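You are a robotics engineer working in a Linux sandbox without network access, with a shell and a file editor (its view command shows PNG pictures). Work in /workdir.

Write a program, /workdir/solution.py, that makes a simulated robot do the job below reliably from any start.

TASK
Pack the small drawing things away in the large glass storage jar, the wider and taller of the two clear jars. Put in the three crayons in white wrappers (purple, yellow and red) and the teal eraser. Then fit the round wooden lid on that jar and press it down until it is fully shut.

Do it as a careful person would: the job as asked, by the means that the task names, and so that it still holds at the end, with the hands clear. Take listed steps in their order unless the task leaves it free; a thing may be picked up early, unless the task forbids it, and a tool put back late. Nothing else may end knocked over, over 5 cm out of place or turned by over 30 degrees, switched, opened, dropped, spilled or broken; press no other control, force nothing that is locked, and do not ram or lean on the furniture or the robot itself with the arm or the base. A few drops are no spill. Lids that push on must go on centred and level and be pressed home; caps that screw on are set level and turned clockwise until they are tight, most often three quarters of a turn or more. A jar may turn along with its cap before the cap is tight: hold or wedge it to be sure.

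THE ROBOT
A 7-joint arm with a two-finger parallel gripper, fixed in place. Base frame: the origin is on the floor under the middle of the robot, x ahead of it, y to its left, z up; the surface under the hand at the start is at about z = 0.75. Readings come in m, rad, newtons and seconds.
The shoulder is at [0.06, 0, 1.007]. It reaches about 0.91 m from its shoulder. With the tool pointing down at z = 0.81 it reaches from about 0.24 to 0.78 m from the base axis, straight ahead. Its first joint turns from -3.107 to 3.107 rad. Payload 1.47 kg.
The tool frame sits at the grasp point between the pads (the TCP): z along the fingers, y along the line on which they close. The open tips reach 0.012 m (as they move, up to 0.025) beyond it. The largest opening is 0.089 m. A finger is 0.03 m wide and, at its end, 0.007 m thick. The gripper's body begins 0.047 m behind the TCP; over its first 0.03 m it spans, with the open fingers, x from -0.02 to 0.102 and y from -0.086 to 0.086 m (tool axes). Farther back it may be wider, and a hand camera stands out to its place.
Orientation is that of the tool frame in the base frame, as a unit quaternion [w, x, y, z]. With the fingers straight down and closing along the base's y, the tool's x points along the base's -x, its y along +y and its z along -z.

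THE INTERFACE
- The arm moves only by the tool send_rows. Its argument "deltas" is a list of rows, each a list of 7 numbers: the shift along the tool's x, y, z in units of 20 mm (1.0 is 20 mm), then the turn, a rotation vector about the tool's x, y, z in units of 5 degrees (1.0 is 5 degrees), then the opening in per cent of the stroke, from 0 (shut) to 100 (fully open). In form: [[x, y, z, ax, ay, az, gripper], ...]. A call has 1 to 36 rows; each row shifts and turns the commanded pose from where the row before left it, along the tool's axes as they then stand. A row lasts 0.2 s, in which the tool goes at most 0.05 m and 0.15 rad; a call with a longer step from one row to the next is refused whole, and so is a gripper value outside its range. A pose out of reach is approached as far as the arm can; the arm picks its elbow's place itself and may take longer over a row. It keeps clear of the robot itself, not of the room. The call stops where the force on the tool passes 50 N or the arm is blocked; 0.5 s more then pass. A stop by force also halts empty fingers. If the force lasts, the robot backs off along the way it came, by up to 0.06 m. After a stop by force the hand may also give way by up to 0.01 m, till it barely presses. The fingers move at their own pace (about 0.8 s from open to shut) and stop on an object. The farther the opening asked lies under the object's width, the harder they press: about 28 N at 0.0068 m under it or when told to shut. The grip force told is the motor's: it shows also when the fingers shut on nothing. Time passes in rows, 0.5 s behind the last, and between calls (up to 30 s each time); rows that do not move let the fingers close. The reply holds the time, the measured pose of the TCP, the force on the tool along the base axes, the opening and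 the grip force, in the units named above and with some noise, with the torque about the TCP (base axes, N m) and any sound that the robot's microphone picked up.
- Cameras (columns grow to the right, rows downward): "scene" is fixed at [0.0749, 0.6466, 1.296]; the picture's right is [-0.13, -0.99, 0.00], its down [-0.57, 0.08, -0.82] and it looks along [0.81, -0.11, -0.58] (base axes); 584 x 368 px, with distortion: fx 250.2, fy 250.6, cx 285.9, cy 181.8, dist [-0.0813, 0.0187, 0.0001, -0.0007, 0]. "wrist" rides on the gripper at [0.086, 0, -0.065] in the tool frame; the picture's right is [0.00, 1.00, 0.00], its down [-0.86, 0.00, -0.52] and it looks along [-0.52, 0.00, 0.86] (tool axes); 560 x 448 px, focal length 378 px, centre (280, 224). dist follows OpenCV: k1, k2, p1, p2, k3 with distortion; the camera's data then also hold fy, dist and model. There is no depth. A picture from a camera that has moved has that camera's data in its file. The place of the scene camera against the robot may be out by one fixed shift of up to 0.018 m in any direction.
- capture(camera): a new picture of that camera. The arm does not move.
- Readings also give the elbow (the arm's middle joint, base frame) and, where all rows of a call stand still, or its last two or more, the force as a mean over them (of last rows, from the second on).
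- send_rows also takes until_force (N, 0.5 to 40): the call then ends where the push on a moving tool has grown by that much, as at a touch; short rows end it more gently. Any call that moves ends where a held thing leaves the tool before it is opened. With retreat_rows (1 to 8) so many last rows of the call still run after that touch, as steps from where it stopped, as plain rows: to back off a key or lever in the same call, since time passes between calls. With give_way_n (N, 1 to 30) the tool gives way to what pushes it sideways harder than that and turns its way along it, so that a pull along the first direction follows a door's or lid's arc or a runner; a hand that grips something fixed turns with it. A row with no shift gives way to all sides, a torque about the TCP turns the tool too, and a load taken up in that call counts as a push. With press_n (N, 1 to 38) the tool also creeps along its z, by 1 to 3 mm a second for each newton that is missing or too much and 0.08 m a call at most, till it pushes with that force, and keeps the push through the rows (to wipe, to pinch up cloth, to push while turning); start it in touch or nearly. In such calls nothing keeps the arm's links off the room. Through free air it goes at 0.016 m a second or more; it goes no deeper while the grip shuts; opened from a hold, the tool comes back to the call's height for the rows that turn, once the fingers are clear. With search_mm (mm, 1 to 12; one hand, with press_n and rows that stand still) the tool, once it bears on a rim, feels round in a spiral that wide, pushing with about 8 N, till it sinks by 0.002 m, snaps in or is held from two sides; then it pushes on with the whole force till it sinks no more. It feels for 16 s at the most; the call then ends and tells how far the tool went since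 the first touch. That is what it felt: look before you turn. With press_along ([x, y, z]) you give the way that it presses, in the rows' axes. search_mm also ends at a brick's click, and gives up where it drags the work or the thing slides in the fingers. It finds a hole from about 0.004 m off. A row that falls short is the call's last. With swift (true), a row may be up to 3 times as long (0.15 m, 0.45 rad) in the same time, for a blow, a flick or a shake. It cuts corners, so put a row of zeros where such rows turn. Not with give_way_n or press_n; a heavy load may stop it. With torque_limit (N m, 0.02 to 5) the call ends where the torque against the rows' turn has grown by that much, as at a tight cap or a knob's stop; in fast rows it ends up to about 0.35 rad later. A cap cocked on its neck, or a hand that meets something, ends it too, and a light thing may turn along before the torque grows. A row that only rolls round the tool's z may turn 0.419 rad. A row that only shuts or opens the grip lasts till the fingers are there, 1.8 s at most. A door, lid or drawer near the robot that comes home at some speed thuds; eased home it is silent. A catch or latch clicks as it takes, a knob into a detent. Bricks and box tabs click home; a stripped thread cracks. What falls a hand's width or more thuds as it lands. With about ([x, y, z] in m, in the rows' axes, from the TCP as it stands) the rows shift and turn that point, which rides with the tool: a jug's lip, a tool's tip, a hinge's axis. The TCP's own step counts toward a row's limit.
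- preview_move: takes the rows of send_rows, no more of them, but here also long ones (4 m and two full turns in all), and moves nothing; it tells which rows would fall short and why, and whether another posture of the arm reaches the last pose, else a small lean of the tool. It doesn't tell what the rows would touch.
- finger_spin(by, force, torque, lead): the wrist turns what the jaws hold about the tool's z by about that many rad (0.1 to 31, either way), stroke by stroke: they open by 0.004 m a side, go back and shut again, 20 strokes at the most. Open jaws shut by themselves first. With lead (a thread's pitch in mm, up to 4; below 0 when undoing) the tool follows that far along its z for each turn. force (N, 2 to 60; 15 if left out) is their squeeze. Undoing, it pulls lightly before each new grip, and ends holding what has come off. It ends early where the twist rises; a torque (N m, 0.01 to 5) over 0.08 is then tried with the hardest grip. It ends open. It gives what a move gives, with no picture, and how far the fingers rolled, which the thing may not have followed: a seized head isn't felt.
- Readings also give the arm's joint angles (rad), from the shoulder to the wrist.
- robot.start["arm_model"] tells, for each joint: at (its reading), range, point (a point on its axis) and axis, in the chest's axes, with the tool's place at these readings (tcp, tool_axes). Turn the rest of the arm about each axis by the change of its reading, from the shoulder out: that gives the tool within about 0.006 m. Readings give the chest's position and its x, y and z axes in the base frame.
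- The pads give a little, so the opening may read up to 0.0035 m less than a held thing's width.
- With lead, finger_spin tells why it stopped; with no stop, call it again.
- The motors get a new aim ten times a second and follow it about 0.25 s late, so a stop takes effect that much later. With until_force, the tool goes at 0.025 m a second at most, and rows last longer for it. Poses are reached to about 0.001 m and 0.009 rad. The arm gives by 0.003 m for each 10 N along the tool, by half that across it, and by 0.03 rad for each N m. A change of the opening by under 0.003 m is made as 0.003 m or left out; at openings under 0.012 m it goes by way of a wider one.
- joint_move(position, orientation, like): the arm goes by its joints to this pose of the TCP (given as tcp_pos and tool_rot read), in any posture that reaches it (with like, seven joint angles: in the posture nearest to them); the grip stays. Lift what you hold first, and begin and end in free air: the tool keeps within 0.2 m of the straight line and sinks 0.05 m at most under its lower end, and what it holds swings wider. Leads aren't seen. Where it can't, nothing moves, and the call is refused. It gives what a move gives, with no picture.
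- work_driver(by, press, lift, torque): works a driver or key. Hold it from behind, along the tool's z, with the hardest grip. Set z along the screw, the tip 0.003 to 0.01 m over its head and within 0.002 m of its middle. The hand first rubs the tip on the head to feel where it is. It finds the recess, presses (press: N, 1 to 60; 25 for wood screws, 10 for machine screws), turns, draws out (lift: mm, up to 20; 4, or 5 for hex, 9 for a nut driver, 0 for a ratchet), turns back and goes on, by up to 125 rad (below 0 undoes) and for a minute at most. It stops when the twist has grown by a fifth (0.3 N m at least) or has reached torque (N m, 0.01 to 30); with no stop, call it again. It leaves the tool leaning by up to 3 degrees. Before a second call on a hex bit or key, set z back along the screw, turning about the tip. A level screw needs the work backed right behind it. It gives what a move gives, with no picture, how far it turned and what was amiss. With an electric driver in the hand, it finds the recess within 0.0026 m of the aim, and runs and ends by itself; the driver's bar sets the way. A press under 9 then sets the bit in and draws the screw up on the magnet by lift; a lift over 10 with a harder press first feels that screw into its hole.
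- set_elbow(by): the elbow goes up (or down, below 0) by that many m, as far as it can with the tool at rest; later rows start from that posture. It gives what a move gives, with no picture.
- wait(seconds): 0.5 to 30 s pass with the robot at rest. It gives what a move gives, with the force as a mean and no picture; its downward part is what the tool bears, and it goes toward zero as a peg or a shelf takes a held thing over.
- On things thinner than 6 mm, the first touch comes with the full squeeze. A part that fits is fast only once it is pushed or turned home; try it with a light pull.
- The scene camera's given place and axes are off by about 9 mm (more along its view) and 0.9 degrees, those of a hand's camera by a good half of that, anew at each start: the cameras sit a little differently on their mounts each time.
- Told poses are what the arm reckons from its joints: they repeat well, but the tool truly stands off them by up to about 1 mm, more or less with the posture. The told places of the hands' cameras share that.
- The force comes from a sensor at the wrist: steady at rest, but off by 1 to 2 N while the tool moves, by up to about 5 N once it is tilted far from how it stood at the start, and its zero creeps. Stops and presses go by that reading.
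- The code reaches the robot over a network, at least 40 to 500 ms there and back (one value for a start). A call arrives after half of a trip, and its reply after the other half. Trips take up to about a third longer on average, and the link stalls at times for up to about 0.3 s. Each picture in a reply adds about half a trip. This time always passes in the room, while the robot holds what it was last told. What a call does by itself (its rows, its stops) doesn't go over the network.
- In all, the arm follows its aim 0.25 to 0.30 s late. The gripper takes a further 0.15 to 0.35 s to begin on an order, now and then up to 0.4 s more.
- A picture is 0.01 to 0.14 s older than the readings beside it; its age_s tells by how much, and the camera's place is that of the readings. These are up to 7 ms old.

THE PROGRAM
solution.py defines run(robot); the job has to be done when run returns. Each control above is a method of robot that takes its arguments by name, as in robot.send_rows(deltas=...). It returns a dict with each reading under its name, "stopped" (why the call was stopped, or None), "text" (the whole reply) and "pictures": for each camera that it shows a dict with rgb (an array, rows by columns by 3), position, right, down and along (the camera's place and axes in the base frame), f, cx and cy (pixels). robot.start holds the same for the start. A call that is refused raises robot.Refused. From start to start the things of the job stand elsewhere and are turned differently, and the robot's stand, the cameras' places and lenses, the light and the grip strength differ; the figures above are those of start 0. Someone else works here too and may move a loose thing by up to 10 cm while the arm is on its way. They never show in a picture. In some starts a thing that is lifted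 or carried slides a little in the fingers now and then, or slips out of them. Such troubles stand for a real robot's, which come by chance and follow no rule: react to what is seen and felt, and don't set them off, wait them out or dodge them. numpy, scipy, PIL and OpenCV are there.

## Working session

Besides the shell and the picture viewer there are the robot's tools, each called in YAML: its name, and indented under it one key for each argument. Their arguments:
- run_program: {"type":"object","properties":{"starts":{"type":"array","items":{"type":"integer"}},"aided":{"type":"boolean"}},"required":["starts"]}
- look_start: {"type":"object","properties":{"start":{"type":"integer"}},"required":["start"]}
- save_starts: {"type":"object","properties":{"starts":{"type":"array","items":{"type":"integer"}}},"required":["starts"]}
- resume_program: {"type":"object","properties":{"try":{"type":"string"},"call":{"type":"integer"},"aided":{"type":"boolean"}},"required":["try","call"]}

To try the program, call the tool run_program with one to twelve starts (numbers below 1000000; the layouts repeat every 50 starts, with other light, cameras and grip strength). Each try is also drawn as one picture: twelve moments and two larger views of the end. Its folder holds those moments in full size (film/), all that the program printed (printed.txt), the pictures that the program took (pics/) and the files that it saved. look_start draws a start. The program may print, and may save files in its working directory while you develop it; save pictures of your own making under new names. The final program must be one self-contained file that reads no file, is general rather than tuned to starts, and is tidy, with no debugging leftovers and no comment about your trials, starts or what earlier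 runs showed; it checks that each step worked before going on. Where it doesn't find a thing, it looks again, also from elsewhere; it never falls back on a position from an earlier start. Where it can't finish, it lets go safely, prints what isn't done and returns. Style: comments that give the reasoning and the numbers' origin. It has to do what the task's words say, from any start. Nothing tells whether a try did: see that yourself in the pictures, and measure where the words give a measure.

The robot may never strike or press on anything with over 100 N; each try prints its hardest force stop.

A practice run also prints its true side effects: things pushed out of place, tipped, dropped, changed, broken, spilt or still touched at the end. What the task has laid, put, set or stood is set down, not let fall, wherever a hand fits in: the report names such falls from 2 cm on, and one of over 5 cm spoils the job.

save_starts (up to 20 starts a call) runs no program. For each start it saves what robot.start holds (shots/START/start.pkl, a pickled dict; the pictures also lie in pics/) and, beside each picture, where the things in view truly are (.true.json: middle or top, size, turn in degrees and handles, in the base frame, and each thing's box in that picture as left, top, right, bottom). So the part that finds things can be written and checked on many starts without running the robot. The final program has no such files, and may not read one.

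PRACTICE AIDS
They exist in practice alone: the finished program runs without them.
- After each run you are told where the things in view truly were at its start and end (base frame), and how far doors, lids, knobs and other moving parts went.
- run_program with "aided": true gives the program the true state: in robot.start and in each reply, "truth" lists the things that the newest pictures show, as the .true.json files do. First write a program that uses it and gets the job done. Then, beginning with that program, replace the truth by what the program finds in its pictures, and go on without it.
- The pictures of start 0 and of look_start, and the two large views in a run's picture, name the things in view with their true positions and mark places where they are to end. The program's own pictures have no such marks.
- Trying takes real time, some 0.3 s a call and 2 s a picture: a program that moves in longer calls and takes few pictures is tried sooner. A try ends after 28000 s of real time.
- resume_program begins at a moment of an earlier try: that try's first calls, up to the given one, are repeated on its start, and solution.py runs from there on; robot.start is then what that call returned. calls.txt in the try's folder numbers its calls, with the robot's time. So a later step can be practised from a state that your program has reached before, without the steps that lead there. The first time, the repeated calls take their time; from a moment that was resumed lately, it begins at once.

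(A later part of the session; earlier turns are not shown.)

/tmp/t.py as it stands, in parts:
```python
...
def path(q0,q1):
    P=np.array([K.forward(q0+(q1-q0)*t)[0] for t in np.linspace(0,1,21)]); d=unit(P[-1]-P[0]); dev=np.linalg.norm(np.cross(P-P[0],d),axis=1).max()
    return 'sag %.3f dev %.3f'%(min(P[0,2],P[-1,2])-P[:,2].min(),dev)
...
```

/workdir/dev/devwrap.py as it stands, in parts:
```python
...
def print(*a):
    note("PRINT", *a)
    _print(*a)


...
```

run_program:
  starts: [40,41,42,43,44,45,46,47,48,49]

```text
start 40: the program ran to its end; ended at 392 s after 201 calls; force stops 0; side effects: none; picture: runs/049_start40/film.png
truly, at the start (base frame, m): crayon middle [0.279, 0.48, 0.754], turned -120.0 degrees; glass storage jar middle [0.351, 0.375, 0.832], turned -25.0 degrees; crayon middle [0.445, 0.339, 0.754], turned 41.0 degrees; crayon middle [0.094, 0.564, 0.754], turned 71.0 degrees; eraser middle [0.265, 0.566, 0.756], turned 168.0 degrees
truly, at the end (base frame, m): crayon middle [0.352, 0.371, 0.762], turned 20.0 degrees; glass storage jar middle [0.351, 0.375, 0.832], turned -25.0 degrees; crayon middle [0.354, 0.373, 0.772], turned -107.0 degrees; crayon middle [0.349, 0.383, 0.763], turned -167.0 degrees; lid middle [0.351, 0.375, 0.917], turned -171.0 degrees
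truly, parts that move: wooden paint box lid turns from 0 (shut) to 112 (open) degrees: 112 at the start, 112 to 112 on the way, 112 at the end; brass hook turns from 0 (shut) to 80 (open) degrees: 80 at the start, 80 to 80 on the way, 80 at the end; bamboo slats turns from 100 (shut) to 0 (open) degrees: 100.2 at the start, 100.2 to 100.2 on the way, 100.2 at the end; bamboo slats turns from 48 (shut) to 0 (open) degrees: 47.8 at the start, 47.8 to 47.8 on the way, 47.8 at the end; bamboo slats turns from -9 (shut) to 0 (open) degrees: -8.8 at the start, -8.8 to -8.8 on the way, -8.8 at the end; bamboo slats turns from 58 (shut) to 0 (open) degrees: 57.9 at the start, 57.9 to 57.9 on the way, 57.9 at the end; bamboo slats turns from -17 (shut) to 0 (open) degrees: -17 at the start, -17 to -17 on the way, -17 at the end; bamboo slats turns from 30 (shut) to 0 (open) degrees: 0 at the start, 0 to 0 on the way, 0 at the end
purple crayon: the fingers missed it; trying again
yellow crayon: the fingers missed it; trying again
done: all four things are in the jar, and it is shut

start 41: the program ran to its end; ended at 363 s after 213 calls; force stops 0; side effects: none; picture: runs/049_start41/film.png
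truly, at the start (base frame, m): crayon middle [0.268, 0.558, 0.754], turned 37.0 degrees; glass storage jar middle [0.484, 0.294, 0.832], turned -154.0 degrees; crayon middle [0.567, 0.461, 0.754], turned -113.0 degrees; crayon middle [0.413, 0.503, 0.754], turned -43.0 degrees; eraser middle [0.505, 0.512, 0.756], turned -77.0 degrees
truly, at the end (base frame, m): crayon middle [0.481, 0.297, 0.759], turned -149.0 degrees; glass storage jar middle [0.484, 0.294, 0.832], turned -154.0 degrees; crayon middle [0.478, 0.307, 0.79], turned 93.0 degrees; crayon middle [0.489, 0.294, 0.765], turned -96.0 degrees; eraser middle [0.493, 0.273, 0.77], turned -157.0 degrees; lid middle [0.484, 0.294, 0.917], turned 172.0 degrees; brass hook middle [0.706, 0.533, 0.899], turned to 80.0 degrees (shut 0.0, open 80.0); blue paintbrush middle [0.836, 0.331, 0.852], turned -5.0 degrees; wooden paint box lid middle [0.733, 0.542, 0.837], turned to 112.0 degrees (shut 0.0, open 112.0); green paintbrush middle [0.865, 0.288, 0.851], turned -126.0 degrees; glass jar middle [0.803, 0.442, 0.802], turned 135.0 degrees; yellow paintbrush middle [0.886, 0.334, 0.852], turned 115.0 degrees
truly, parts that move: brass hook turns from 0 (shut) to 80 (open) degrees: 80 at the start, 80 to 80 on the way, 80 at the end; wooden paint box lid turns from 0 (shut) to 112 (open) degrees: 112 at the start, 112 to 112 on the way, 112 at the end; bamboo slats turns from 100 (shut) to 0 (open) degrees: 100.2 at the start, 100.2 to 100.2 on the way, 100.2 at the end; bamboo slats turns from 58 (shut) to 0 (open) degrees: 57.9 at the start, 57.9 to 57.9 on the way, 57.9 at the end; bamboo slats turns from 48 (shut) to 0 (open) degrees: 47.8 at the start, 47.8 to 47.8 on the way, 47.8 at the end; bamboo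 slats turns from 115 (shut) to 0 (open) degrees: 115.5 at the start, 115.5 to 115.5 on the way, 115.5 at the end; bamboo slats turns from 62 (shut) to 0 (open) degrees: 62.3 at the start, 62.3 to 62.3 on the way, 62.3 at the end; bamboo slats turns from 30 (shut) to 0 (open) degrees: -0 at the start, -0 to -0 on the way, -0 at the end
done: all four things are in the jar, and it is shut

start 42: the program ran to its end; ended at 308 s after 174 calls; force stops 0; side effects: none; picture: runs/049_start42/film.png
truly, at the start (base frame, m): crayon middle [0.34, 0.474, 0.754], turned 61.0 degrees; glass storage jar middle [0.444, 0.332, 0.832], turned 89.0 degrees; crayon middle [0.4, 0.53, 0.754], turned -64.0 degrees; crayon middle [0.169, 0.555, 0.754], turned 169.0 degrees; eraser middle [0.272, 0.516, 0.756], turned 102.0 degrees
truly, at the end (base frame, m): crayon middle [0.445, 0.331, 0.759], turned -163.0 degrees; glass storage jar middle [0.445, 0.333, 0.832], turned 89.0 degrees; crayon middle [0.441, 0.326, 0.766], turned 153.0 degrees; crayon middle [0.454, 0.333, 0.769], turned 90.0 degrees; eraser middle [0.436, 0.322, 0.775], turned 71.0 degrees; lid middle [0.445, 0.333, 0.917], turned 179.0 degrees
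truly, parts that move: brass hook turns from 0 (shut) to 80 (open) degrees: 80 at the start, 80 to 80 on the way, 80 at the end; wooden paint box lid turns from 0 (shut) to 112 (open) degrees: 112 at the start, 112 to 112 on the way, 112 at the end; bamboo slats turns from 100 (shut) to 0 (open) degrees: 100.2 at the start, 100.2 to 100.2 on the way, 100.2 at the end; bamboo slats turns from 58 (shut) to 0 (open) degrees: 57.9 at the start, 57.9 to 57.9 on the way, 57.9 at the end; bamboo slats turns from 48 (shut) to 0 (open) degrees: 47.8 at the start, 47.8 to 47.8 on the way, 47.8 at the end; bamboo slats turns from 30 (shut) to 0 (open) degrees: -0 at the start, -0 to -0 on the way, -0 at the end; bamboo slats turns from -9 (shut) to 0 (open) degrees: -8.8 at the start, -8.8 to -8.8 on the way, -8.8 at the end; bamboo slats turns from -17 (shut) to 0 (open) degrees: -17 at the start, -17 to -17 on the way, -17 at the end
done: all four things are in the jar, and it is shut

start 43: the program ran to its end; ended at 521 s after 264 calls; force stops 0; side effects: none; picture: runs/049_start43/film.png
truly, at the start (base frame, m): crayon middle [0.355, 0.404, 0.754], turned -97.0 degrees; glass storage jar middle [0.468, 0.338, 0.832], turned 43.0 degrees; crayon middle [0.09, 0.504, 0.754], turned -67.0 degrees; crayon middle [0.024, 0.588, 0.754], turned -155.0 degrees; eraser middle [0.134, 0.691, 0.756], turned -62.0 degrees
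truly, at the end (base frame, m): crayon middle [0.468, 0.337, 0.759], turned -161.0 degrees; glass storage jar middle [0.468, 0.338, 0.832], turned 43.0 degrees; crayon middle [0.471, 0.341, 0.766], turned -53.0 degrees; crayon middle [0.457, 0.349, 0.776], turned -135.0 degrees; eraser middle [0.46, 0.328, 0.772], turned -128.0 degrees; lid middle [0.468, 0.338, 0.917], turned -131.0 degrees; blue paintbrush middle [0.694, 0.331, 0.852], turned -5.0 degrees; green paintbrush middle [0.724, 0.288, 0.851], turned -126.0 degrees; brush pot middle [0.721, 0.318, 0.805], turned 135.0 degrees; bamboo slats middle [0.479, 0.622, 0.763], turned to 100.2 degrees (shut 100.0, open 0.0); bamboo slats middle [0.47, 0.632, 0.762], turned to 47.8 degrees (shut 48.0, open 0.0); bamboo slats middle [0.467, 0.635, 0.751], turned to -0.0 degrees (shut 30.0, open 0.0); bamboo slats middle [0.459, 0.643, 0.756], turned to -8.8 degrees (shut -9.0, open 0.0); bamboo slats middle [0.447, 0.655, 0.754], turned to -17.0 degrees (shut -17.0, open 0.0)
truly, parts that move: brass hook turns from 0 (shut) to 80 (open) degrees: 80 at the start, 80 to 80 on the way, 80 at the end; wooden paint box lid turns from 0 (shut) to 112 (open) degrees: 112 at the start, 112 to 112 on the way, 112 at the end; bamboo slats turns from 100 (shut) to 0 (open) degrees: 100.2 at the start, 100.2 to 100.2 on the way, 100.2 at the end; bamboo slats turns from 58 (shut) to 0 (open) degrees: 57.9 at the start, 57.9 to 57.9 on the way, 57.9 at the end; bamboo slats turns from 48 (shut) to 0 (open) degrees: 47.8 at the start, 47.8 to 47.8 on the way, 47.8 at the end; bamboo slats turns from 30 (shut) to 0 (open) degrees: -0 at the start, -0 to -0 on the way, -0 at the end; bamboo slats turns from -9 (shut) to 0 (open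) degrees: -8.8 at the start, -8.8 to -8.8 on the way, -8.8 at the end; bamboo slats turns from -17 (shut) to 0 (open) degrees: -17 at the start, -17 to -17 on the way, -17 at the end
yellow crayon: it slipped out of the fingers; trying again
lid: the arm did not get there (stopped in row 6: the held thing left the tool; the commanded pose is now the measured one); trying again
done: all four things are in the jar, and it is shut

start 44: the program ran to its end; ended at 358 s after 174 calls; force stops 0; side effects: none; picture: runs/049_start44/film.png
truly, at the start (base frame, m): crayon middle [0.218, 0.576, 0.754], turned -30.0 degrees; glass storage jar middle [0.496, 0.439, 0.832], turned 119.0 degrees; crayon middle [0.314, 0.342, 0.754], turned 175.0 degrees; crayon middle [0.289, 0.491, 0.754], turned 59.0 degrees; eraser middle [0.411, 0.358, 0.756], turned 3.0 degrees
truly, at the end (base frame, m): crayon middle [0.499, 0.442, 0.759], turned -41.0 degrees; glass storage jar middle [0.496, 0.439, 0.832], turned 119.0 degrees; crayon middle [0.491, 0.443, 0.766], turned -136.0 degrees; crayon middle [0.498, 0.435, 0.768], turned 23.0 degrees; eraser middle [0.507, 0.42, 0.767], turned 30.0 degrees; lid middle [0.496, 0.439, 0.917], turned -176.0 degrees; wooden paint box lid middle [0.662, 0.542, 0.837], turned to 112.0 degrees (shut 0.0, open 112.0); blue paintbrush middle [0.765, 0.331, 0.852], turned -5.0 degrees; bamboo slats middle [0.55, 0.622, 0.763], turned to 100.2 degrees (shut 100.0, open 0.0); glass jar middle [0.732, 0.442, 0.802], turned 135.0 degrees; bamboo slats middle [0.541, 0.632, 0.762], turned to 47.8 degrees (shut 48.0, open 0.0); bamboo slats middle [0.552, 0.62, 0.756], turned to 57.9 degrees (shut 58.0, open 0.0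); bamboo slats middle [0.529, 0.643, 0.756], turned to -8.8 degrees (shut -9.0, open 0.0); bamboo slats middle [0.538, 0.635, 0.751], turned to -0.0 degrees (shut 30.0, open 0.0); bamboo slats middle [0.517, 0.655, 0.754], turned to -17.0 degrees (shut -17.0, open 0.0); bamboo brush roll middle [0.513, 0.66, 0.751], turned 135.0 degrees
truly, parts that move: wooden paint box lid turns from 0 (shut) to 112 (open) degrees: 112 at the start, 112 to 112 on the way, 112 at the end; brass hook turns from 0 (shut) to 80 (open) degrees: 80 at the start, 80 to 80 on the way, 80 at the end; bamboo slats turns from 100 (shut) to 0 (open) degrees: 100.2 at the start, 100.2 to 100.2 on the way, 100.2 at the end; bamboo slats turns from 58 (shut) to 0 (open) degrees: 57.9 at the start, 57.9 to 57.9 on the way, 57.9 at the end; bamboo slats turns from 48 (shut) to 0 (open) degrees: 47.8 at the start, 47.8 to 47.8 on the way, 47.8 at the end; bamboo slats turns from 30 (shut) to 0 (open) degrees: -0 at the start, -0 to -0 on the way, -0 at the end; bamboo slats turns from -9 (shut) to 0 (open) degrees: -8.8 at the start, -8.8 to -8.8 on the way, -8.8 at the end; bamboo slats turns from -17 (shut) to 0 (open) degrees: -17 at the start, -17 to -17 on the way, -17 at the end
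done: all four things are in the jar, and it is shut

start 45: the program ran to its end; ended at 390 s after 188 calls; force stops 0; side effects: none; picture: runs/049_start45/film.png
truly, at the start (base frame, m): crayon middle [0.397, 0.355, 0.754], turned 22.0 degrees; glass storage jar middle [0.505, 0.445, 0.832], turned -25.0 degrees; crayon middle [0.366, 0.422, 0.754], turned 7.0 degrees; crayon middle [0.306, 0.527, 0.754], turned -57.0 degrees; eraser middle [0.183, 0.501, 0.756], turned 171.0 degrees
truly, at the end (base frame, m): crayon middle [0.508, 0.449, 0.761], turned -32.0 degrees; glass storage jar middle [0.505, 0.445, 0.832], turned -25.0 degrees; crayon middle [0.496, 0.454, 0.772], turned 46.0 degrees; crayon middle [0.515, 0.45, 0.771], turned 113.0 degrees; eraser middle [0.489, 0.438, 0.795], turned -124.0 degrees; lid middle [0.505, 0.445, 0.917], turned -175.0 degrees; wooden paint box lid middle [0.662, 0.542, 0.837], turned to 112.0 degrees (shut 0.0, open 112.0); blue paintbrush middle [0.765, 0.331, 0.852], turned -5.0 degrees; bamboo slats middle [0.55, 0.622, 0.763], turned to 100.2 degrees (shut 100.0, open 0.0); glass jar middle [0.732, 0.442, 0.802], turned 135.0 degrees; bamboo slats middle [0.541, 0.632, 0.762], turned to 47.8 degrees (shut 48.0, open 0.0); bamboo slats middle [0.552, 0.62, 0.756], turned to 57.9 degrees (shut 58.0, open 0.0); bamboo slats middle [0.529, 0.643, 0.756], turned to -8.8 degrees (shut -9.0, open 0.0); bamboo slats middle [0.538, 0.635, 0.751], turned to -0.0 degrees (shut 30.0, open 0.0); bamboo slats middle [0.517, 0.655, 0.754], turned to -17.0 degrees (shut -17.0, open 0.0); pencil middle [0.594, 0.636, 0.754], turned 142.0 degrees
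truly, parts that move: wooden paint box lid turns from 0 (shut) to 112 (open) degrees: 112 at the start, 112 to 112 on the way, 112 at the end; brass hook turns from 0 (shut) to 80 (open) degrees: 80 at the start, 80 to 80 on the way, 80 at the end; bamboo slats turns from 100 (shut) to 0 (open) degrees: 100.2 at the start, 100.2 to 100.2 on the way, 100.2 at the end; bamboo slats turns from 58 (shut) to 0 (open) degrees: 57.9 at the start, 57.9 to 57.9 on the way, 57.9 at the end; bamboo slats turns from 48 (shut) to 0 (open) degrees: 47.8 at the start, 47.8 to 47.8 on the way, 47.8 at the end; bamboo slats turns from -9 (shut) to 0 (open) degrees: -8.8 at the start, -8.8 to -8.8 on the way, -8.8 at the end; bamboo slats turns from 30 (shut) to 0 (open) degrees: -0 at the start, -0 to -0 on the way, -0 at the end; bamboo slats turns from -17 (shut) to 0 (open) degrees: -17 at the start, -17 to -17 on the way, -17 at the end
done: all four things are in the jar, and it is shut

start 46: the program ran to its end; ended at 360 s after 211 calls; force stops 0; side effects: none; picture: runs/049_start46/film.png
truly, at the start (base frame, m): crayon middle [0.221, 0.494, 0.754], turned -87.0 degrees; glass storage jar middle [0.445, 0.268, 0.832], turned 70.0 degrees; crayon middle [0.407, 0.433, 0.754], turned 105.0 degrees; crayon middle [0.26, 0.622, 0.754], turned -99.0 degrees; eraser middle [0.53, 0.354, 0.756], turned -70.0 degrees
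truly, at the end (base frame, m): crayon middle [0.447, 0.267, 0.759], turned 43.0 degrees; glass storage jar middle [0.445, 0.268, 0.832], turned 70.0 degrees; crayon middle [0.447, 0.273, 0.766], turned -24.0 degrees; crayon middle [0.445, 0.266, 0.767], turned -24.0 degrees; eraser middle [0.424, 0.276, 0.773], turned 68.0 degrees; lid middle [0.445, 0.268, 0.917], turned 164.0 degrees; brass hook middle [0.636, 0.533, 0.899], turned to 80.0 degrees (shut 0.0, open 80.0); blue paintbrush middle [0.765, 0.331, 0.852], turned -5.0 degrees; green paintbrush middle [0.795, 0.288, 0.851], turned -126.0 degrees; wooden paint box lid middle [0.662, 0.542, 0.837], turned to 112.0 degrees (shut 0.0, open 112.0); yellow paintbrush middle [0.815, 0.334, 0.852], turned 115.0 degrees; glass jar middle [0.732, 0.442, 0.802], turned 135.0 degrees; brush pot middle [0.792, 0.318, 0.805], turned 135.0 degrees
truly, parts that move: brass hook turns from 0 (shut) to 80 (open) degrees: 80 at the start, 80 to 80 on the way, 80 at the end; wooden paint box lid turns from 0 (shut) to 112 (open) degrees: 112 at the start, 112 to 112 on the way, 112 at the end; bamboo slats turns from 100 (shut) to 0 (open) degrees: 100.2 at the start, 100.2 to 100.2 on the way, 100.2 at the end; bamboo slats turns from 58 (shut) to 0 (open) degrees: 57.9 at the start, 57.9 to 57.9 on the way, 57.9 at the end; bamboo slats turns from 48 (shut) to 0 (open) degrees: 47.8 at the start, 47.8 to 47.8 on the way, 47.8 at the end; bamboo slats turns from 30 (shut) to 0 (open) degrees: 2.3 at the start, 2.3 to 2.3 on the way, 2.3 at the end; bamboo slats turns from 62 (shut) to 0 (open) degrees: 62.3 at the start, 62.3 to 62.3 on the way, 62.3 at the end; bamboo slats turns from 34 (shut) to 0 (open) degrees: 33.7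 at the start, 33.7 to 33.7 on the way, 33.7 at the end
yellow crayon: it slipped out of the fingers; trying again
done: all four things are in the jar, and it is shut

start 47: the program ran to its end; ended at 415 s after 194 calls; force stops 0; side effects: none; picture: runs/049_start47/film.png
truly, at the start (base frame, m): crayon middle [0.378, 0.58, 0.754], turned -92.0 degrees; glass storage jar middle [0.472, 0.387, 0.832], turned -55.0 degrees; crayon middle [0.215, 0.61, 0.754], turned -116.0 degrees; crayon middle [0.315, 0.665, 0.754], turned -94.0 degrees; eraser middle [0.556, 0.46, 0.756], turned -153.0 degrees
truly, at the end (base frame, m): crayon middle [0.45, 0.361, 0.759], turned 25.0 degrees; glass storage jar middle [0.448, 0.364, 0.832], turned -56.0 degrees; crayon middle [0.451, 0.367, 0.766], turned -41.0 degrees; crayon middle [0.436, 0.37, 0.775], turned -120.0 degrees; eraser middle [0.456, 0.375, 0.776], turned -141.0 degrees; lid middle [0.448, 0.364, 0.917], turned -180.0 degrees; brass hook middle [0.706, 0.533, 0.899], turned to 80.0 degrees (shut 0.0, open 80.0); wooden paint box lid middle [0.733, 0.542, 0.837], turned to 112.0 degrees (shut 0.0, open 112.0); bamboo slats middle [0.621, 0.622, 0.763], turned to 100.2 degrees (shut 100.0, open 0.0); bamboo slats middle [0.611, 0.632, 0.762], turned to 47.8 degrees (shut 48.0, open 0.0); blue paintbrush middle [0.836, 0.331, 0.852], turned -5.0 degrees; bamboo slats middle [0.6, 0.643, 0.756], turned to -8.8 degrees (shut -9.0, open 0.0); bamboo slats middle [0.608, 0.635, 0.751], turned to -0.0 degrees (shut 30.0, open 0.0); bamboo slats middle [0.588, 0.655, 0.754], turned to -17.0 degrees (shut -17.0, open 0.0); bamboo brush roll middle [0.583, 0.66, 0.751], turned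 135.0 degrees; bamboo slats middle [0.576, 0.667, 0.754], turned to 0.0 degrees (shut 30.0, open 0.0)
truly, parts that move: brass hook turns from 0 (shut) to 80 (open) degrees: 80 at the start, 80 to 80 on the way, 80 at the end; wooden paint box lid turns from 0 (shut) to 112 (open) degrees: 112 at the start, 112 to 112 on the way, 112 at the end; bamboo slats turns from 100 (shut) to 0 (open) degrees: 100.2 at the start, 100.2 to 100.2 on the way, 100.2 at the end; bamboo slats turns from 48 (shut) to 0 (open) degrees: 47.8 at the start, 47.8 to 47.8 on the way, 47.8 at the end; bamboo slats turns from 58 (shut) to 0 (open) degrees: 57.9 at the start, 57.9 to 57.9 on the way, 57.9 at the end; bamboo slats turns from -9 (shut) to 0 (open) degrees: -8.8 at the start, -8.8 to -8.8 on the way, -8.8 at the end; bamboo slats turns from 30 (shut) to 0 (open) degrees: -0 at the start, -0 to -0 on the way, -0 at the end; bamboo slats turns from -17 (shut) to 0 (open) degrees: -17 at the start, -17 to -17 on the way, -17 at the end
done: all four things are in the jar, and it is shut

start 48: the program ran to its end; ended at 344 s after 177 calls; force stops 0; side effects: none; picture: runs/049_start48/film.png
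truly, at the start (base frame, m): crayon middle [0.374, 0.286, 0.754], turned -154.0 degrees; glass storage jar middle [0.518, 0.398, 0.832], turned 39.0 degrees; crayon middle [0.387, 0.578, 0.754], turned 135.0 degrees; crayon middle [0.359, 0.394, 0.754], turned -69.0 degrees; eraser middle [0.195, 0.588, 0.756], turned -139.0 degrees; lid middle [0.573, 0.191, 0.763], turned 135.0 degrees
truly, at the end (base frame, m): crayon middle [0.514, 0.394, 0.778], turned -56.0 degrees; glass storage jar middle [0.519, 0.398, 0.832], turned 39.0 degrees; crayon middle [0.519, 0.4, 0.759], turned 11.0 degrees; crayon middle [0.528, 0.396, 0.766], turned -100.0 degrees; eraser middle [0.511, 0.387, 0.767], turned -100.0 degrees; lid middle [0.519, 0.398, 0.917], turned 178.0 degrees; wooden paint box lid middle [0.662, 0.542, 0.837], turned to 112.0 degrees (shut 0.0, open 112.0); glass jar middle [0.732, 0.442, 0.802], turned 135.0 degrees; bamboo slats middle [0.55, 0.622, 0.763], turned to 100.2 degrees (shut 100.0, open 0.0); bamboo slats middle [0.552, 0.62, 0.756], turned to 57.9 degrees (shut 58.0, open 0.0); bamboo slats middle [0.541, 0.632, 0.762], turned to 47.8 degrees (shut 48.0, open 0.0); bamboo slats middle [0.538, 0.635, 0.751], turned to -0.0 degrees (shut 30.0, open 0.0); bamboo slats middle [0.529, 0.643, 0.756], turned to -8.8 degrees (shut -9.0, open 0.0); pencil middle [0.594, 0.636, 0.754], turned 142.0 degrees; bamboo slats middle [0.517, 0.655, 0.754], turned to -17.0 degrees (shut -17.0, open 0.0); bamboo brush roll middle [0.513, 0.66, 0.751], turned 135.0 degrees
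truly, parts that move: wooden paint box lid turns from 0 (shut) to 112 (open) degrees: 112 at the start, 112 to 112 on the way, 112 at the end; brass hook turns from 0 (shut) to 80 (open) degrees: 80 at the start, 80 to 80 on the way, 80 at the end; bamboo slats turns from 100 (shut) to 0 (open) degrees: 100.2 at the start, 100.2 to 100.2 on the way, 100.2 at the end; bamboo slats turns from 58 (shut) to 0 (open) degrees: 57.9 at the start, 57.9 to 57.9 on the way, 57.9 at the end; bamboo slats turns from 48 (shut) to 0 (open) degrees: 47.8 at the start, 47.8 to 47.8 on the way, 47.8 at the end; bamboo slats turns from 30 (shut) to 0 (open) degrees: -0 at the start, -0 to -0 on the way, -0 at the end; bamboo slats turns from -9 (shut) to 0 (open) degrees: -8.8 at the start, -8.8 to -8.8 on the way, -8.8 at the end; bamboo slats turns from -17 (shut) to 0 (open) degrees: -17 at the start, -17 to -17 on the way, -17 at the end
done: all four things are in the jar, and it is shut

start 49: the program ran to its end; ended at 380 s after 190 calls; force stops 0; side effects: none; picture: runs/049_start49/film.png
truly, at the start (base frame, m): crayon middle [0.219, 0.622, 0.754], turned 45.0 degrees; glass storage jar middle [0.446, 0.347, 0.832], turned 33.0 degrees; crayon middle [0.132, 0.617, 0.754], turned 85.0 degrees; crayon middle [0.324, 0.684, 0.754], turned -161.0 degrees; eraser middle [0.217, 0.728, 0.756], turned -85.0 degrees
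truly, at the end (base frame, m): crayon middle [0.447, 0.347, 0.759], turned -121.0 degrees; glass storage jar middle [0.446, 0.347, 0.832], turned 33.0 degrees; crayon middle [0.445, 0.351, 0.766], turned 31.0 degrees; crayon middle [0.449, 0.344, 0.768], turned 33.0 degrees; eraser middle [0.456, 0.323, 0.77], turned -157.0 degrees; lid middle [0.446, 0.347, 0.917], turned 167.0 degrees; blue paintbrush middle [0.765, 0.401, 0.852], turned -5.0 degrees; green paintbrush middle [0.795, 0.359, 0.851], turned -126.0 degrees; wooden paint box lid middle [0.662, 0.612, 0.837], turned to 112.0 degrees (shut 0.0, open 112.0); glass jar middle [0.732, 0.513, 0.802], turned 135.0 degrees; yellow paintbrush middle [0.815, 0.405, 0.852], turned 115.0 degrees; brush pot middle [0.792, 0.389, 0.805], turned 135.0 degrees
truly, parts that move: wooden paint box lid turns from 0 (shut) to 112 (open) degrees: 112 at the start, 112 to 112 on the way, 112 at the end; bamboo slats turns from 100 (shut) to 0 (open) degrees: 100.2 at the start, 100.2 to 100.2 on the way, 100.2 at the end; bamboo slats turns from 58 (shut) to 0 (open) degrees: 57.9 at the start, 57.9 to 57.9 on the way, 57.9 at the end; bamboo slats turns from 48 (shut) to 0 (open) degrees: 47.8 at the start, 47.8 to 47.8 on the way, 47.8 at the end; bamboo slats turns from 30 (shut) to 0 (open) degrees: -0 at the start, -0 to -0 on the way, -0 at the end; bamboo slats turns from -9 (shut) to 0 (open) degrees: -8.8 at the start, -8.8 to -8.8 on the way, -8.8 at the end; bamboo slats turns from 62 (shut) to 0 (open) degrees: 62.3 at the start, 62.3 to 62.3 on the way, 62.3 at the end; bamboo slats turns from 30 (shut) to 0 (open) degrees: 2.3 at the start, 2.3 to 2.3 on the way, 2.3 at the end
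teal eraser: the fingers missed it; trying again
done: all four things are in the jar, and it is shut
```

```bash
cd /workdir && ls runs/049_start40 runs/049_start40/film runs/049_start40/pics | head -120 && cat runs/049_start40/printed.txt && diff solution.py dev/final_v1.py && echo same
```

```text
runs/049_start40:
calls.txt
film
film.png
pics
printed.txt
solution.py

runs/049_start40/film:
00_0s.png
01_24s.png
02_48s.png
03_75s.png
04_98s.png
05_124s.png
06_152s.png
07_189s.png
08_225s.png
09_279s.png
10_330s.png
11_392s.png

runs/049_start40/pics:
000_scene.json
000_scene.png
000_wrist.json
000_wrist.png
003_wrist.json
003_wrist.png
007_wrist.json
007_wrist.png
011_wrist.json
011_wrist.png
015_wrist.json
015_wrist.png
019_wrist.json
019_wrist.png
022_wrist.json
022_wrist.png
026_wrist.json
026_wrist.png
032_wrist.json
032_wrist.png
044_wrist.json
044_wrist.png
050_wrist.json
050_wrist.png
060_wrist.json
060_wrist.png
064_wrist.json
064_wrist.png
067_wrist.json
067_wrist.png
074_wrist.json
074_wrist.png
080_wrist.json
080_wrist.png
090_wrist.json
090_wrist.png
094_wrist.json
094_wrist.png
097_wrist.json
097_wrist.png
103_wrist.json
103_wrist.png
109_wrist.json
109_wrist.png
119_wrist.json
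119_wrist.png
122_wrist.json
122_wrist.png
126_wrist.json
126_wrist.png
132_wrist.json
132_wrist.png
137_wrist.json
137_wrist.png
148_wrist.json
148_wrist.png
153_wrist.json
153_wrist.png
163_wrist.json
163_wrist.png
166_wrist.json
166_wrist.png
169_wrist.json
169_wrist.png
175_wrist.json
175_wrist.png
181_wrist.json
181_wrist.png
191_wrist.json
191_wrist.png
200_wrist.json
200_wrist.png
204_wrist.json
204_wrist.png
218_wrist.json
218_wrist.png
223_wrist.json
223_wrist.png
purple crayon: the fingers missed it; trying again
yellow crayon: the fingers missed it; trying again
done: all four things are in the jar, and it is shut
same
```

View /workdir/runs/049_start40/film.png

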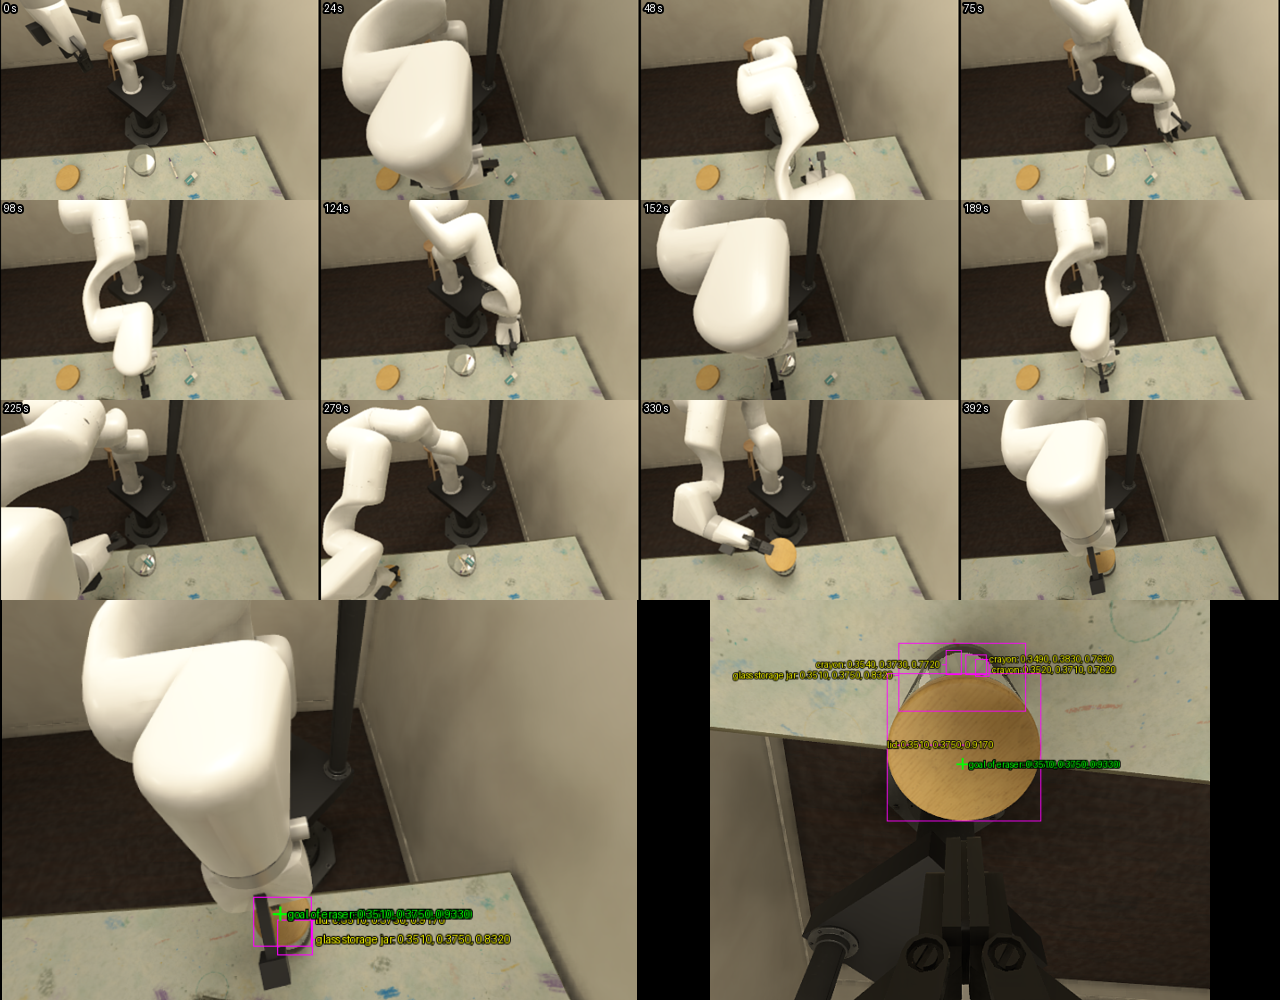

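```bash
cd /workdir && python3 - <<'E'
from PIL import Image
ims=[Image.open(f'runs/049_start40/pics/{n}_wrist.png').convert('RGB') for n in ('181','191')]
f=Image.open('runs/049_start40/film/08_225s.png').convert('RGB')
print(f.size)
w,h=f.size
c=f.crop((int(w*.33),int(h*.68),int(w*.58),int(h*.98))).resize((560,448),Image.LANCZOS)
o=Image.new('RGB',(1680,448))
for i,m in enumerate(ims+[c]): o.paste(m,(560*i,0))
o.save('/tmp/s40.png')
E
for s in 43 46 47 49; do echo == $s; cat runs/049_start$s/printed.txt; done; for d in runs/046_start*; do echo == $d; cat $d/printed.txt; done; ls runs | tail -40
```

```text
(640, 400)
== 43
yellow crayon: it slipped out of the fingers; trying again
lid: the arm did not get there (stopped in row 6: the held thing left the tool; the commanded pose is now the measured one); trying again
done: all four things are in the jar, and it is shut
== 46
yellow crayon: it slipped out of the fingers; trying again
done: all four things are in the jar, and it is shut
== 47
done: all four things are in the jar, and it is shut
== 49
teal eraser: the fingers missed it; trying again
done: all four things are in the jar, and it is shut
== runs/046_start109
yellow crayon: the fingers missed it; trying again
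done: all four things are in the jar, and it is shut
== runs/046_start110
done: all four things are in the jar, and it is shut
== runs/046_start111
purple crayon: the fingers missed it; trying again
done: all four things are in the jar, and it is shut
== runs/046_start112
purple crayon: the fingers missed it; trying again
yellow crayon: it slipped out of the fingers; trying again
red crayon: it slipped out of the fingers; trying again
red crayon: it slipped out of the fingers; trying again
done: all four things are in the jar, and it is shut
== runs/046_start113
done: all four things are in the jar, and it is shut
== runs/046_start114
done: all four things are in the jar, and it is shut
== runs/046_start115
done: all four things are in the jar, and it is shut
== runs/046_start116
done: all four things are in the jar, and it is shut
== runs/046_start117
done: all four things are in the jar, and it is shut
== runs/046_start118
red crayon: it slipped out of the fingers; trying again
done: all four things are in the jar, and it is shut
== runs/046_start119
purple crayon: the fingers missed it; trying again
yellow crayon: it slipped out of the fingers; trying again
done: all four things are in the jar, and it is shut
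== runs/046_start120
purple crayon: it slipped out of the fingers; trying again
purple crayon: it slipped out of the fingers; trying again
teal eraser: it slipped out of the fingers; trying again
teal eraser: it slipped out of the fingers; trying again
done: all four things are in the jar, and it is shut
046_start109
046_start110
046_start111
046_start112
046_start113
046_start114
046_start115
046_start116
046_start117
046_start118
046_start119
046_start120
047_start113
047_start114
047_start117
047_start121
047_start122
047_start18
047_start50
047_start65
048_start123
048_start124
048_start125
048_start126
048_start127
048_start128
048_start131
048_start132
048_start135
048_start139
049_start40
049_start41
049_start42
049_start43
049_start44
049_start45
049_start46
049_start47
049_start48
049_start49
```

View /tmp/s40.png

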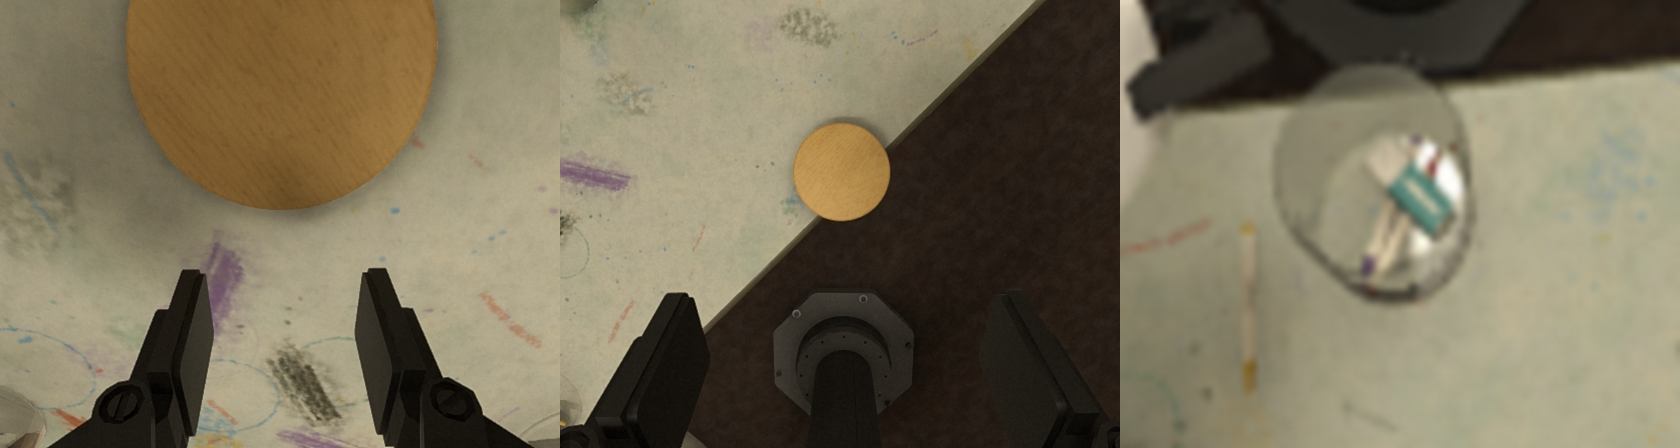

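View /workdir/runs/049_start47/film.png

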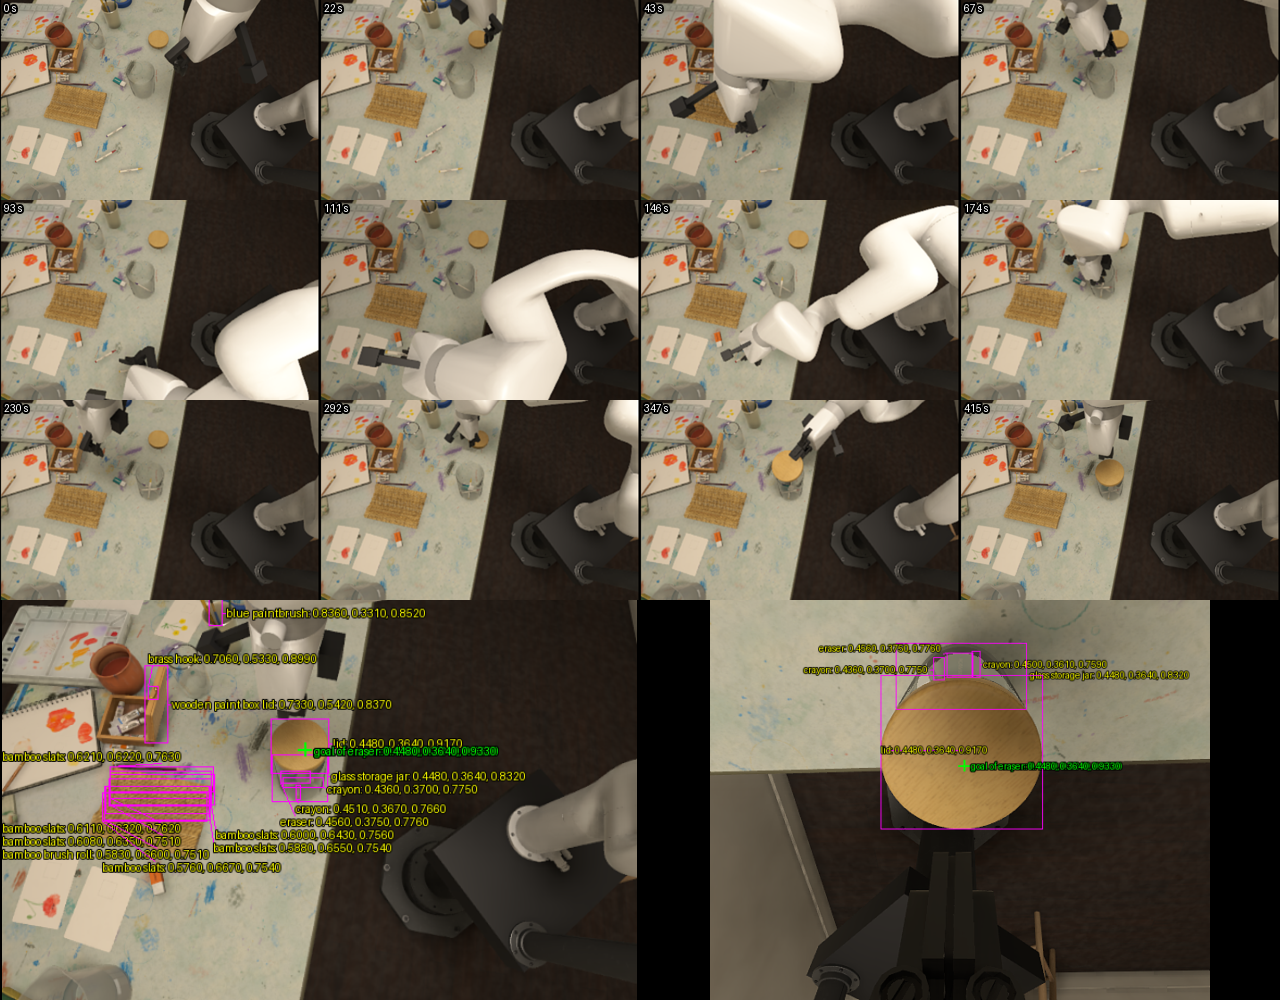

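View /workdir/runs/049_start43/film.png

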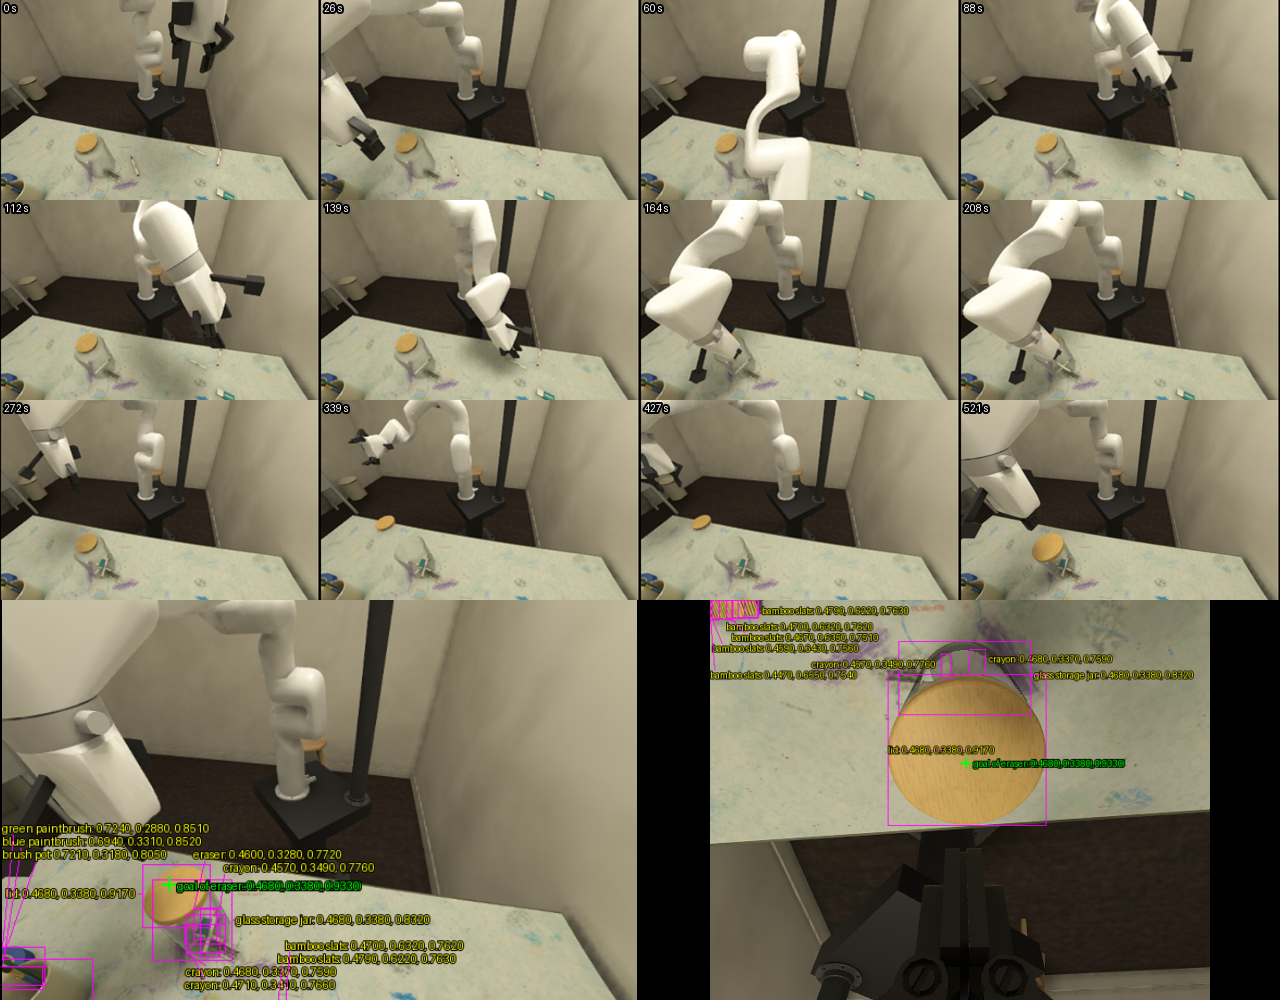

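```bash
cd /workdir && python3 - <<'E'
from PIL import Image, ImageDraw
import glob,os
fs=sorted(glob.glob('runs/049_start40/film/*.png'))
o=Image.new('RGB',(1680,1200))
for i,p in enumerate(fs):
    f=Image.open(p).convert('RGB'); w,h=f.size
    c=f.crop((int(w*.12),int(h*.62),int(w*.75),h)).resize((560,300),Image.LANCZOS)
    ImageDraw.Draw(c).text((4,4),os.path.basename(p),fill=(255,255,0))
    o.paste(c,(560*(i%3),300*(i//3)))
o.save('/tmp/s40b.png')
fs=sorted(glob.glob('runs/049_start40/pics/*wrist.png'))
o=Image.new('RGB',(7*280,5*224))
for i,p in enumerate(fs[:35]):
    c=Image.open(p).convert('RGB').resize((280,224),Image.LANCZOS)
    ImageDraw.Draw(c).text((4,4),os.path.basename(p),fill=(255,0,0))
    o.paste(c,(280*(i%7),224*(i//7)))
o.save('/tmp/s40c.png')
E
ls shots | head -80; cat runs/049_start47/calls.txt | sed -n 100,175p | cut -c1-200
```

```text
0
1
10
11
12
13
14
15
16
17
18
19
2
20
21
22
23
24
25
26
27
28
29
3
30
31
32
33
34
35
36
37
38
39
4
5
6
7
8
9
100 208.2 s joint_move
101 209.3 s send_rows
102 209.7 s capture
103 213.3 s joint_move
104 214.4 s send_rows
105 214.8 s capture
106 218.3 s joint_move
107 219.4 s send_rows
108 219.8 s capture
109 230.1 s joint_move
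110 231.3 s send_rows
111 231.7 s capture
112 239.2 s joint_move
113 241.7 s send_rows
114 245.1 s send_rows
115 247.0 s send_rows
116 248.1 s send_rows
117 248.5 s capture
118 250.1 s send_rows
119 251.2 s send_rows
120 255.2 s send_rows
121 257.3 s send_rows
122 260.8 s send_rows
123 262.9 s joint_move
124 264.6 s send_rows
125 265.7 s send_rows
126 266.1 s capture
127 270.5 s send_rows
128 271.6 s send_rows
129 272.0 s capture
130 274.1 s send_rows
131 275.2 s send_rows
132 275.6 s capture
133 278.1 s send_rows
134 280.5 s send_rows
135 282.1 s joint_move
136 283.2 s send_rows
137 283.6 s capture
138 287.5 s joint_move
139 289.4 s send_rows
140 292.0 s send_rows
141 293.1 s send_rows
142 293.5 s capture
143 296.6 s send_rows
144 303.9 s send_rows
145 305.1 s send_rows
146 307.2 s send_rows
147 309.9 s send_rows
148 312.0 s send_rows
149 314.9 s joint_move
150 316.0 s send_rows
151 316.4 s capture
152 320.8 s joint_move
153 322.9 s send_rows
154 327.6 s send_rows
155 328.7 s send_rows
156 332.1 s send_rows
157 334.4 s send_rows
158 340.5 s send_rows
159 341.7 s send_rows
160 342.1 s capture
161 347.1 s send_rows
162 348.2 s send_rows
163 348.7 s capture
164 350.6 s send_rows
165 353.6 s send_rows
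166 355.3 s send_rows
167 356.9 s send_rows
168 361.6 s send_rows
169 363.5 s send_rows
170 365.9 s send_rows
171 368.2 s send_rows
172 372.3 s joint_move
173 373.5 s send_rows
174 373.9 s capture
175 376.1 s joint_move
```

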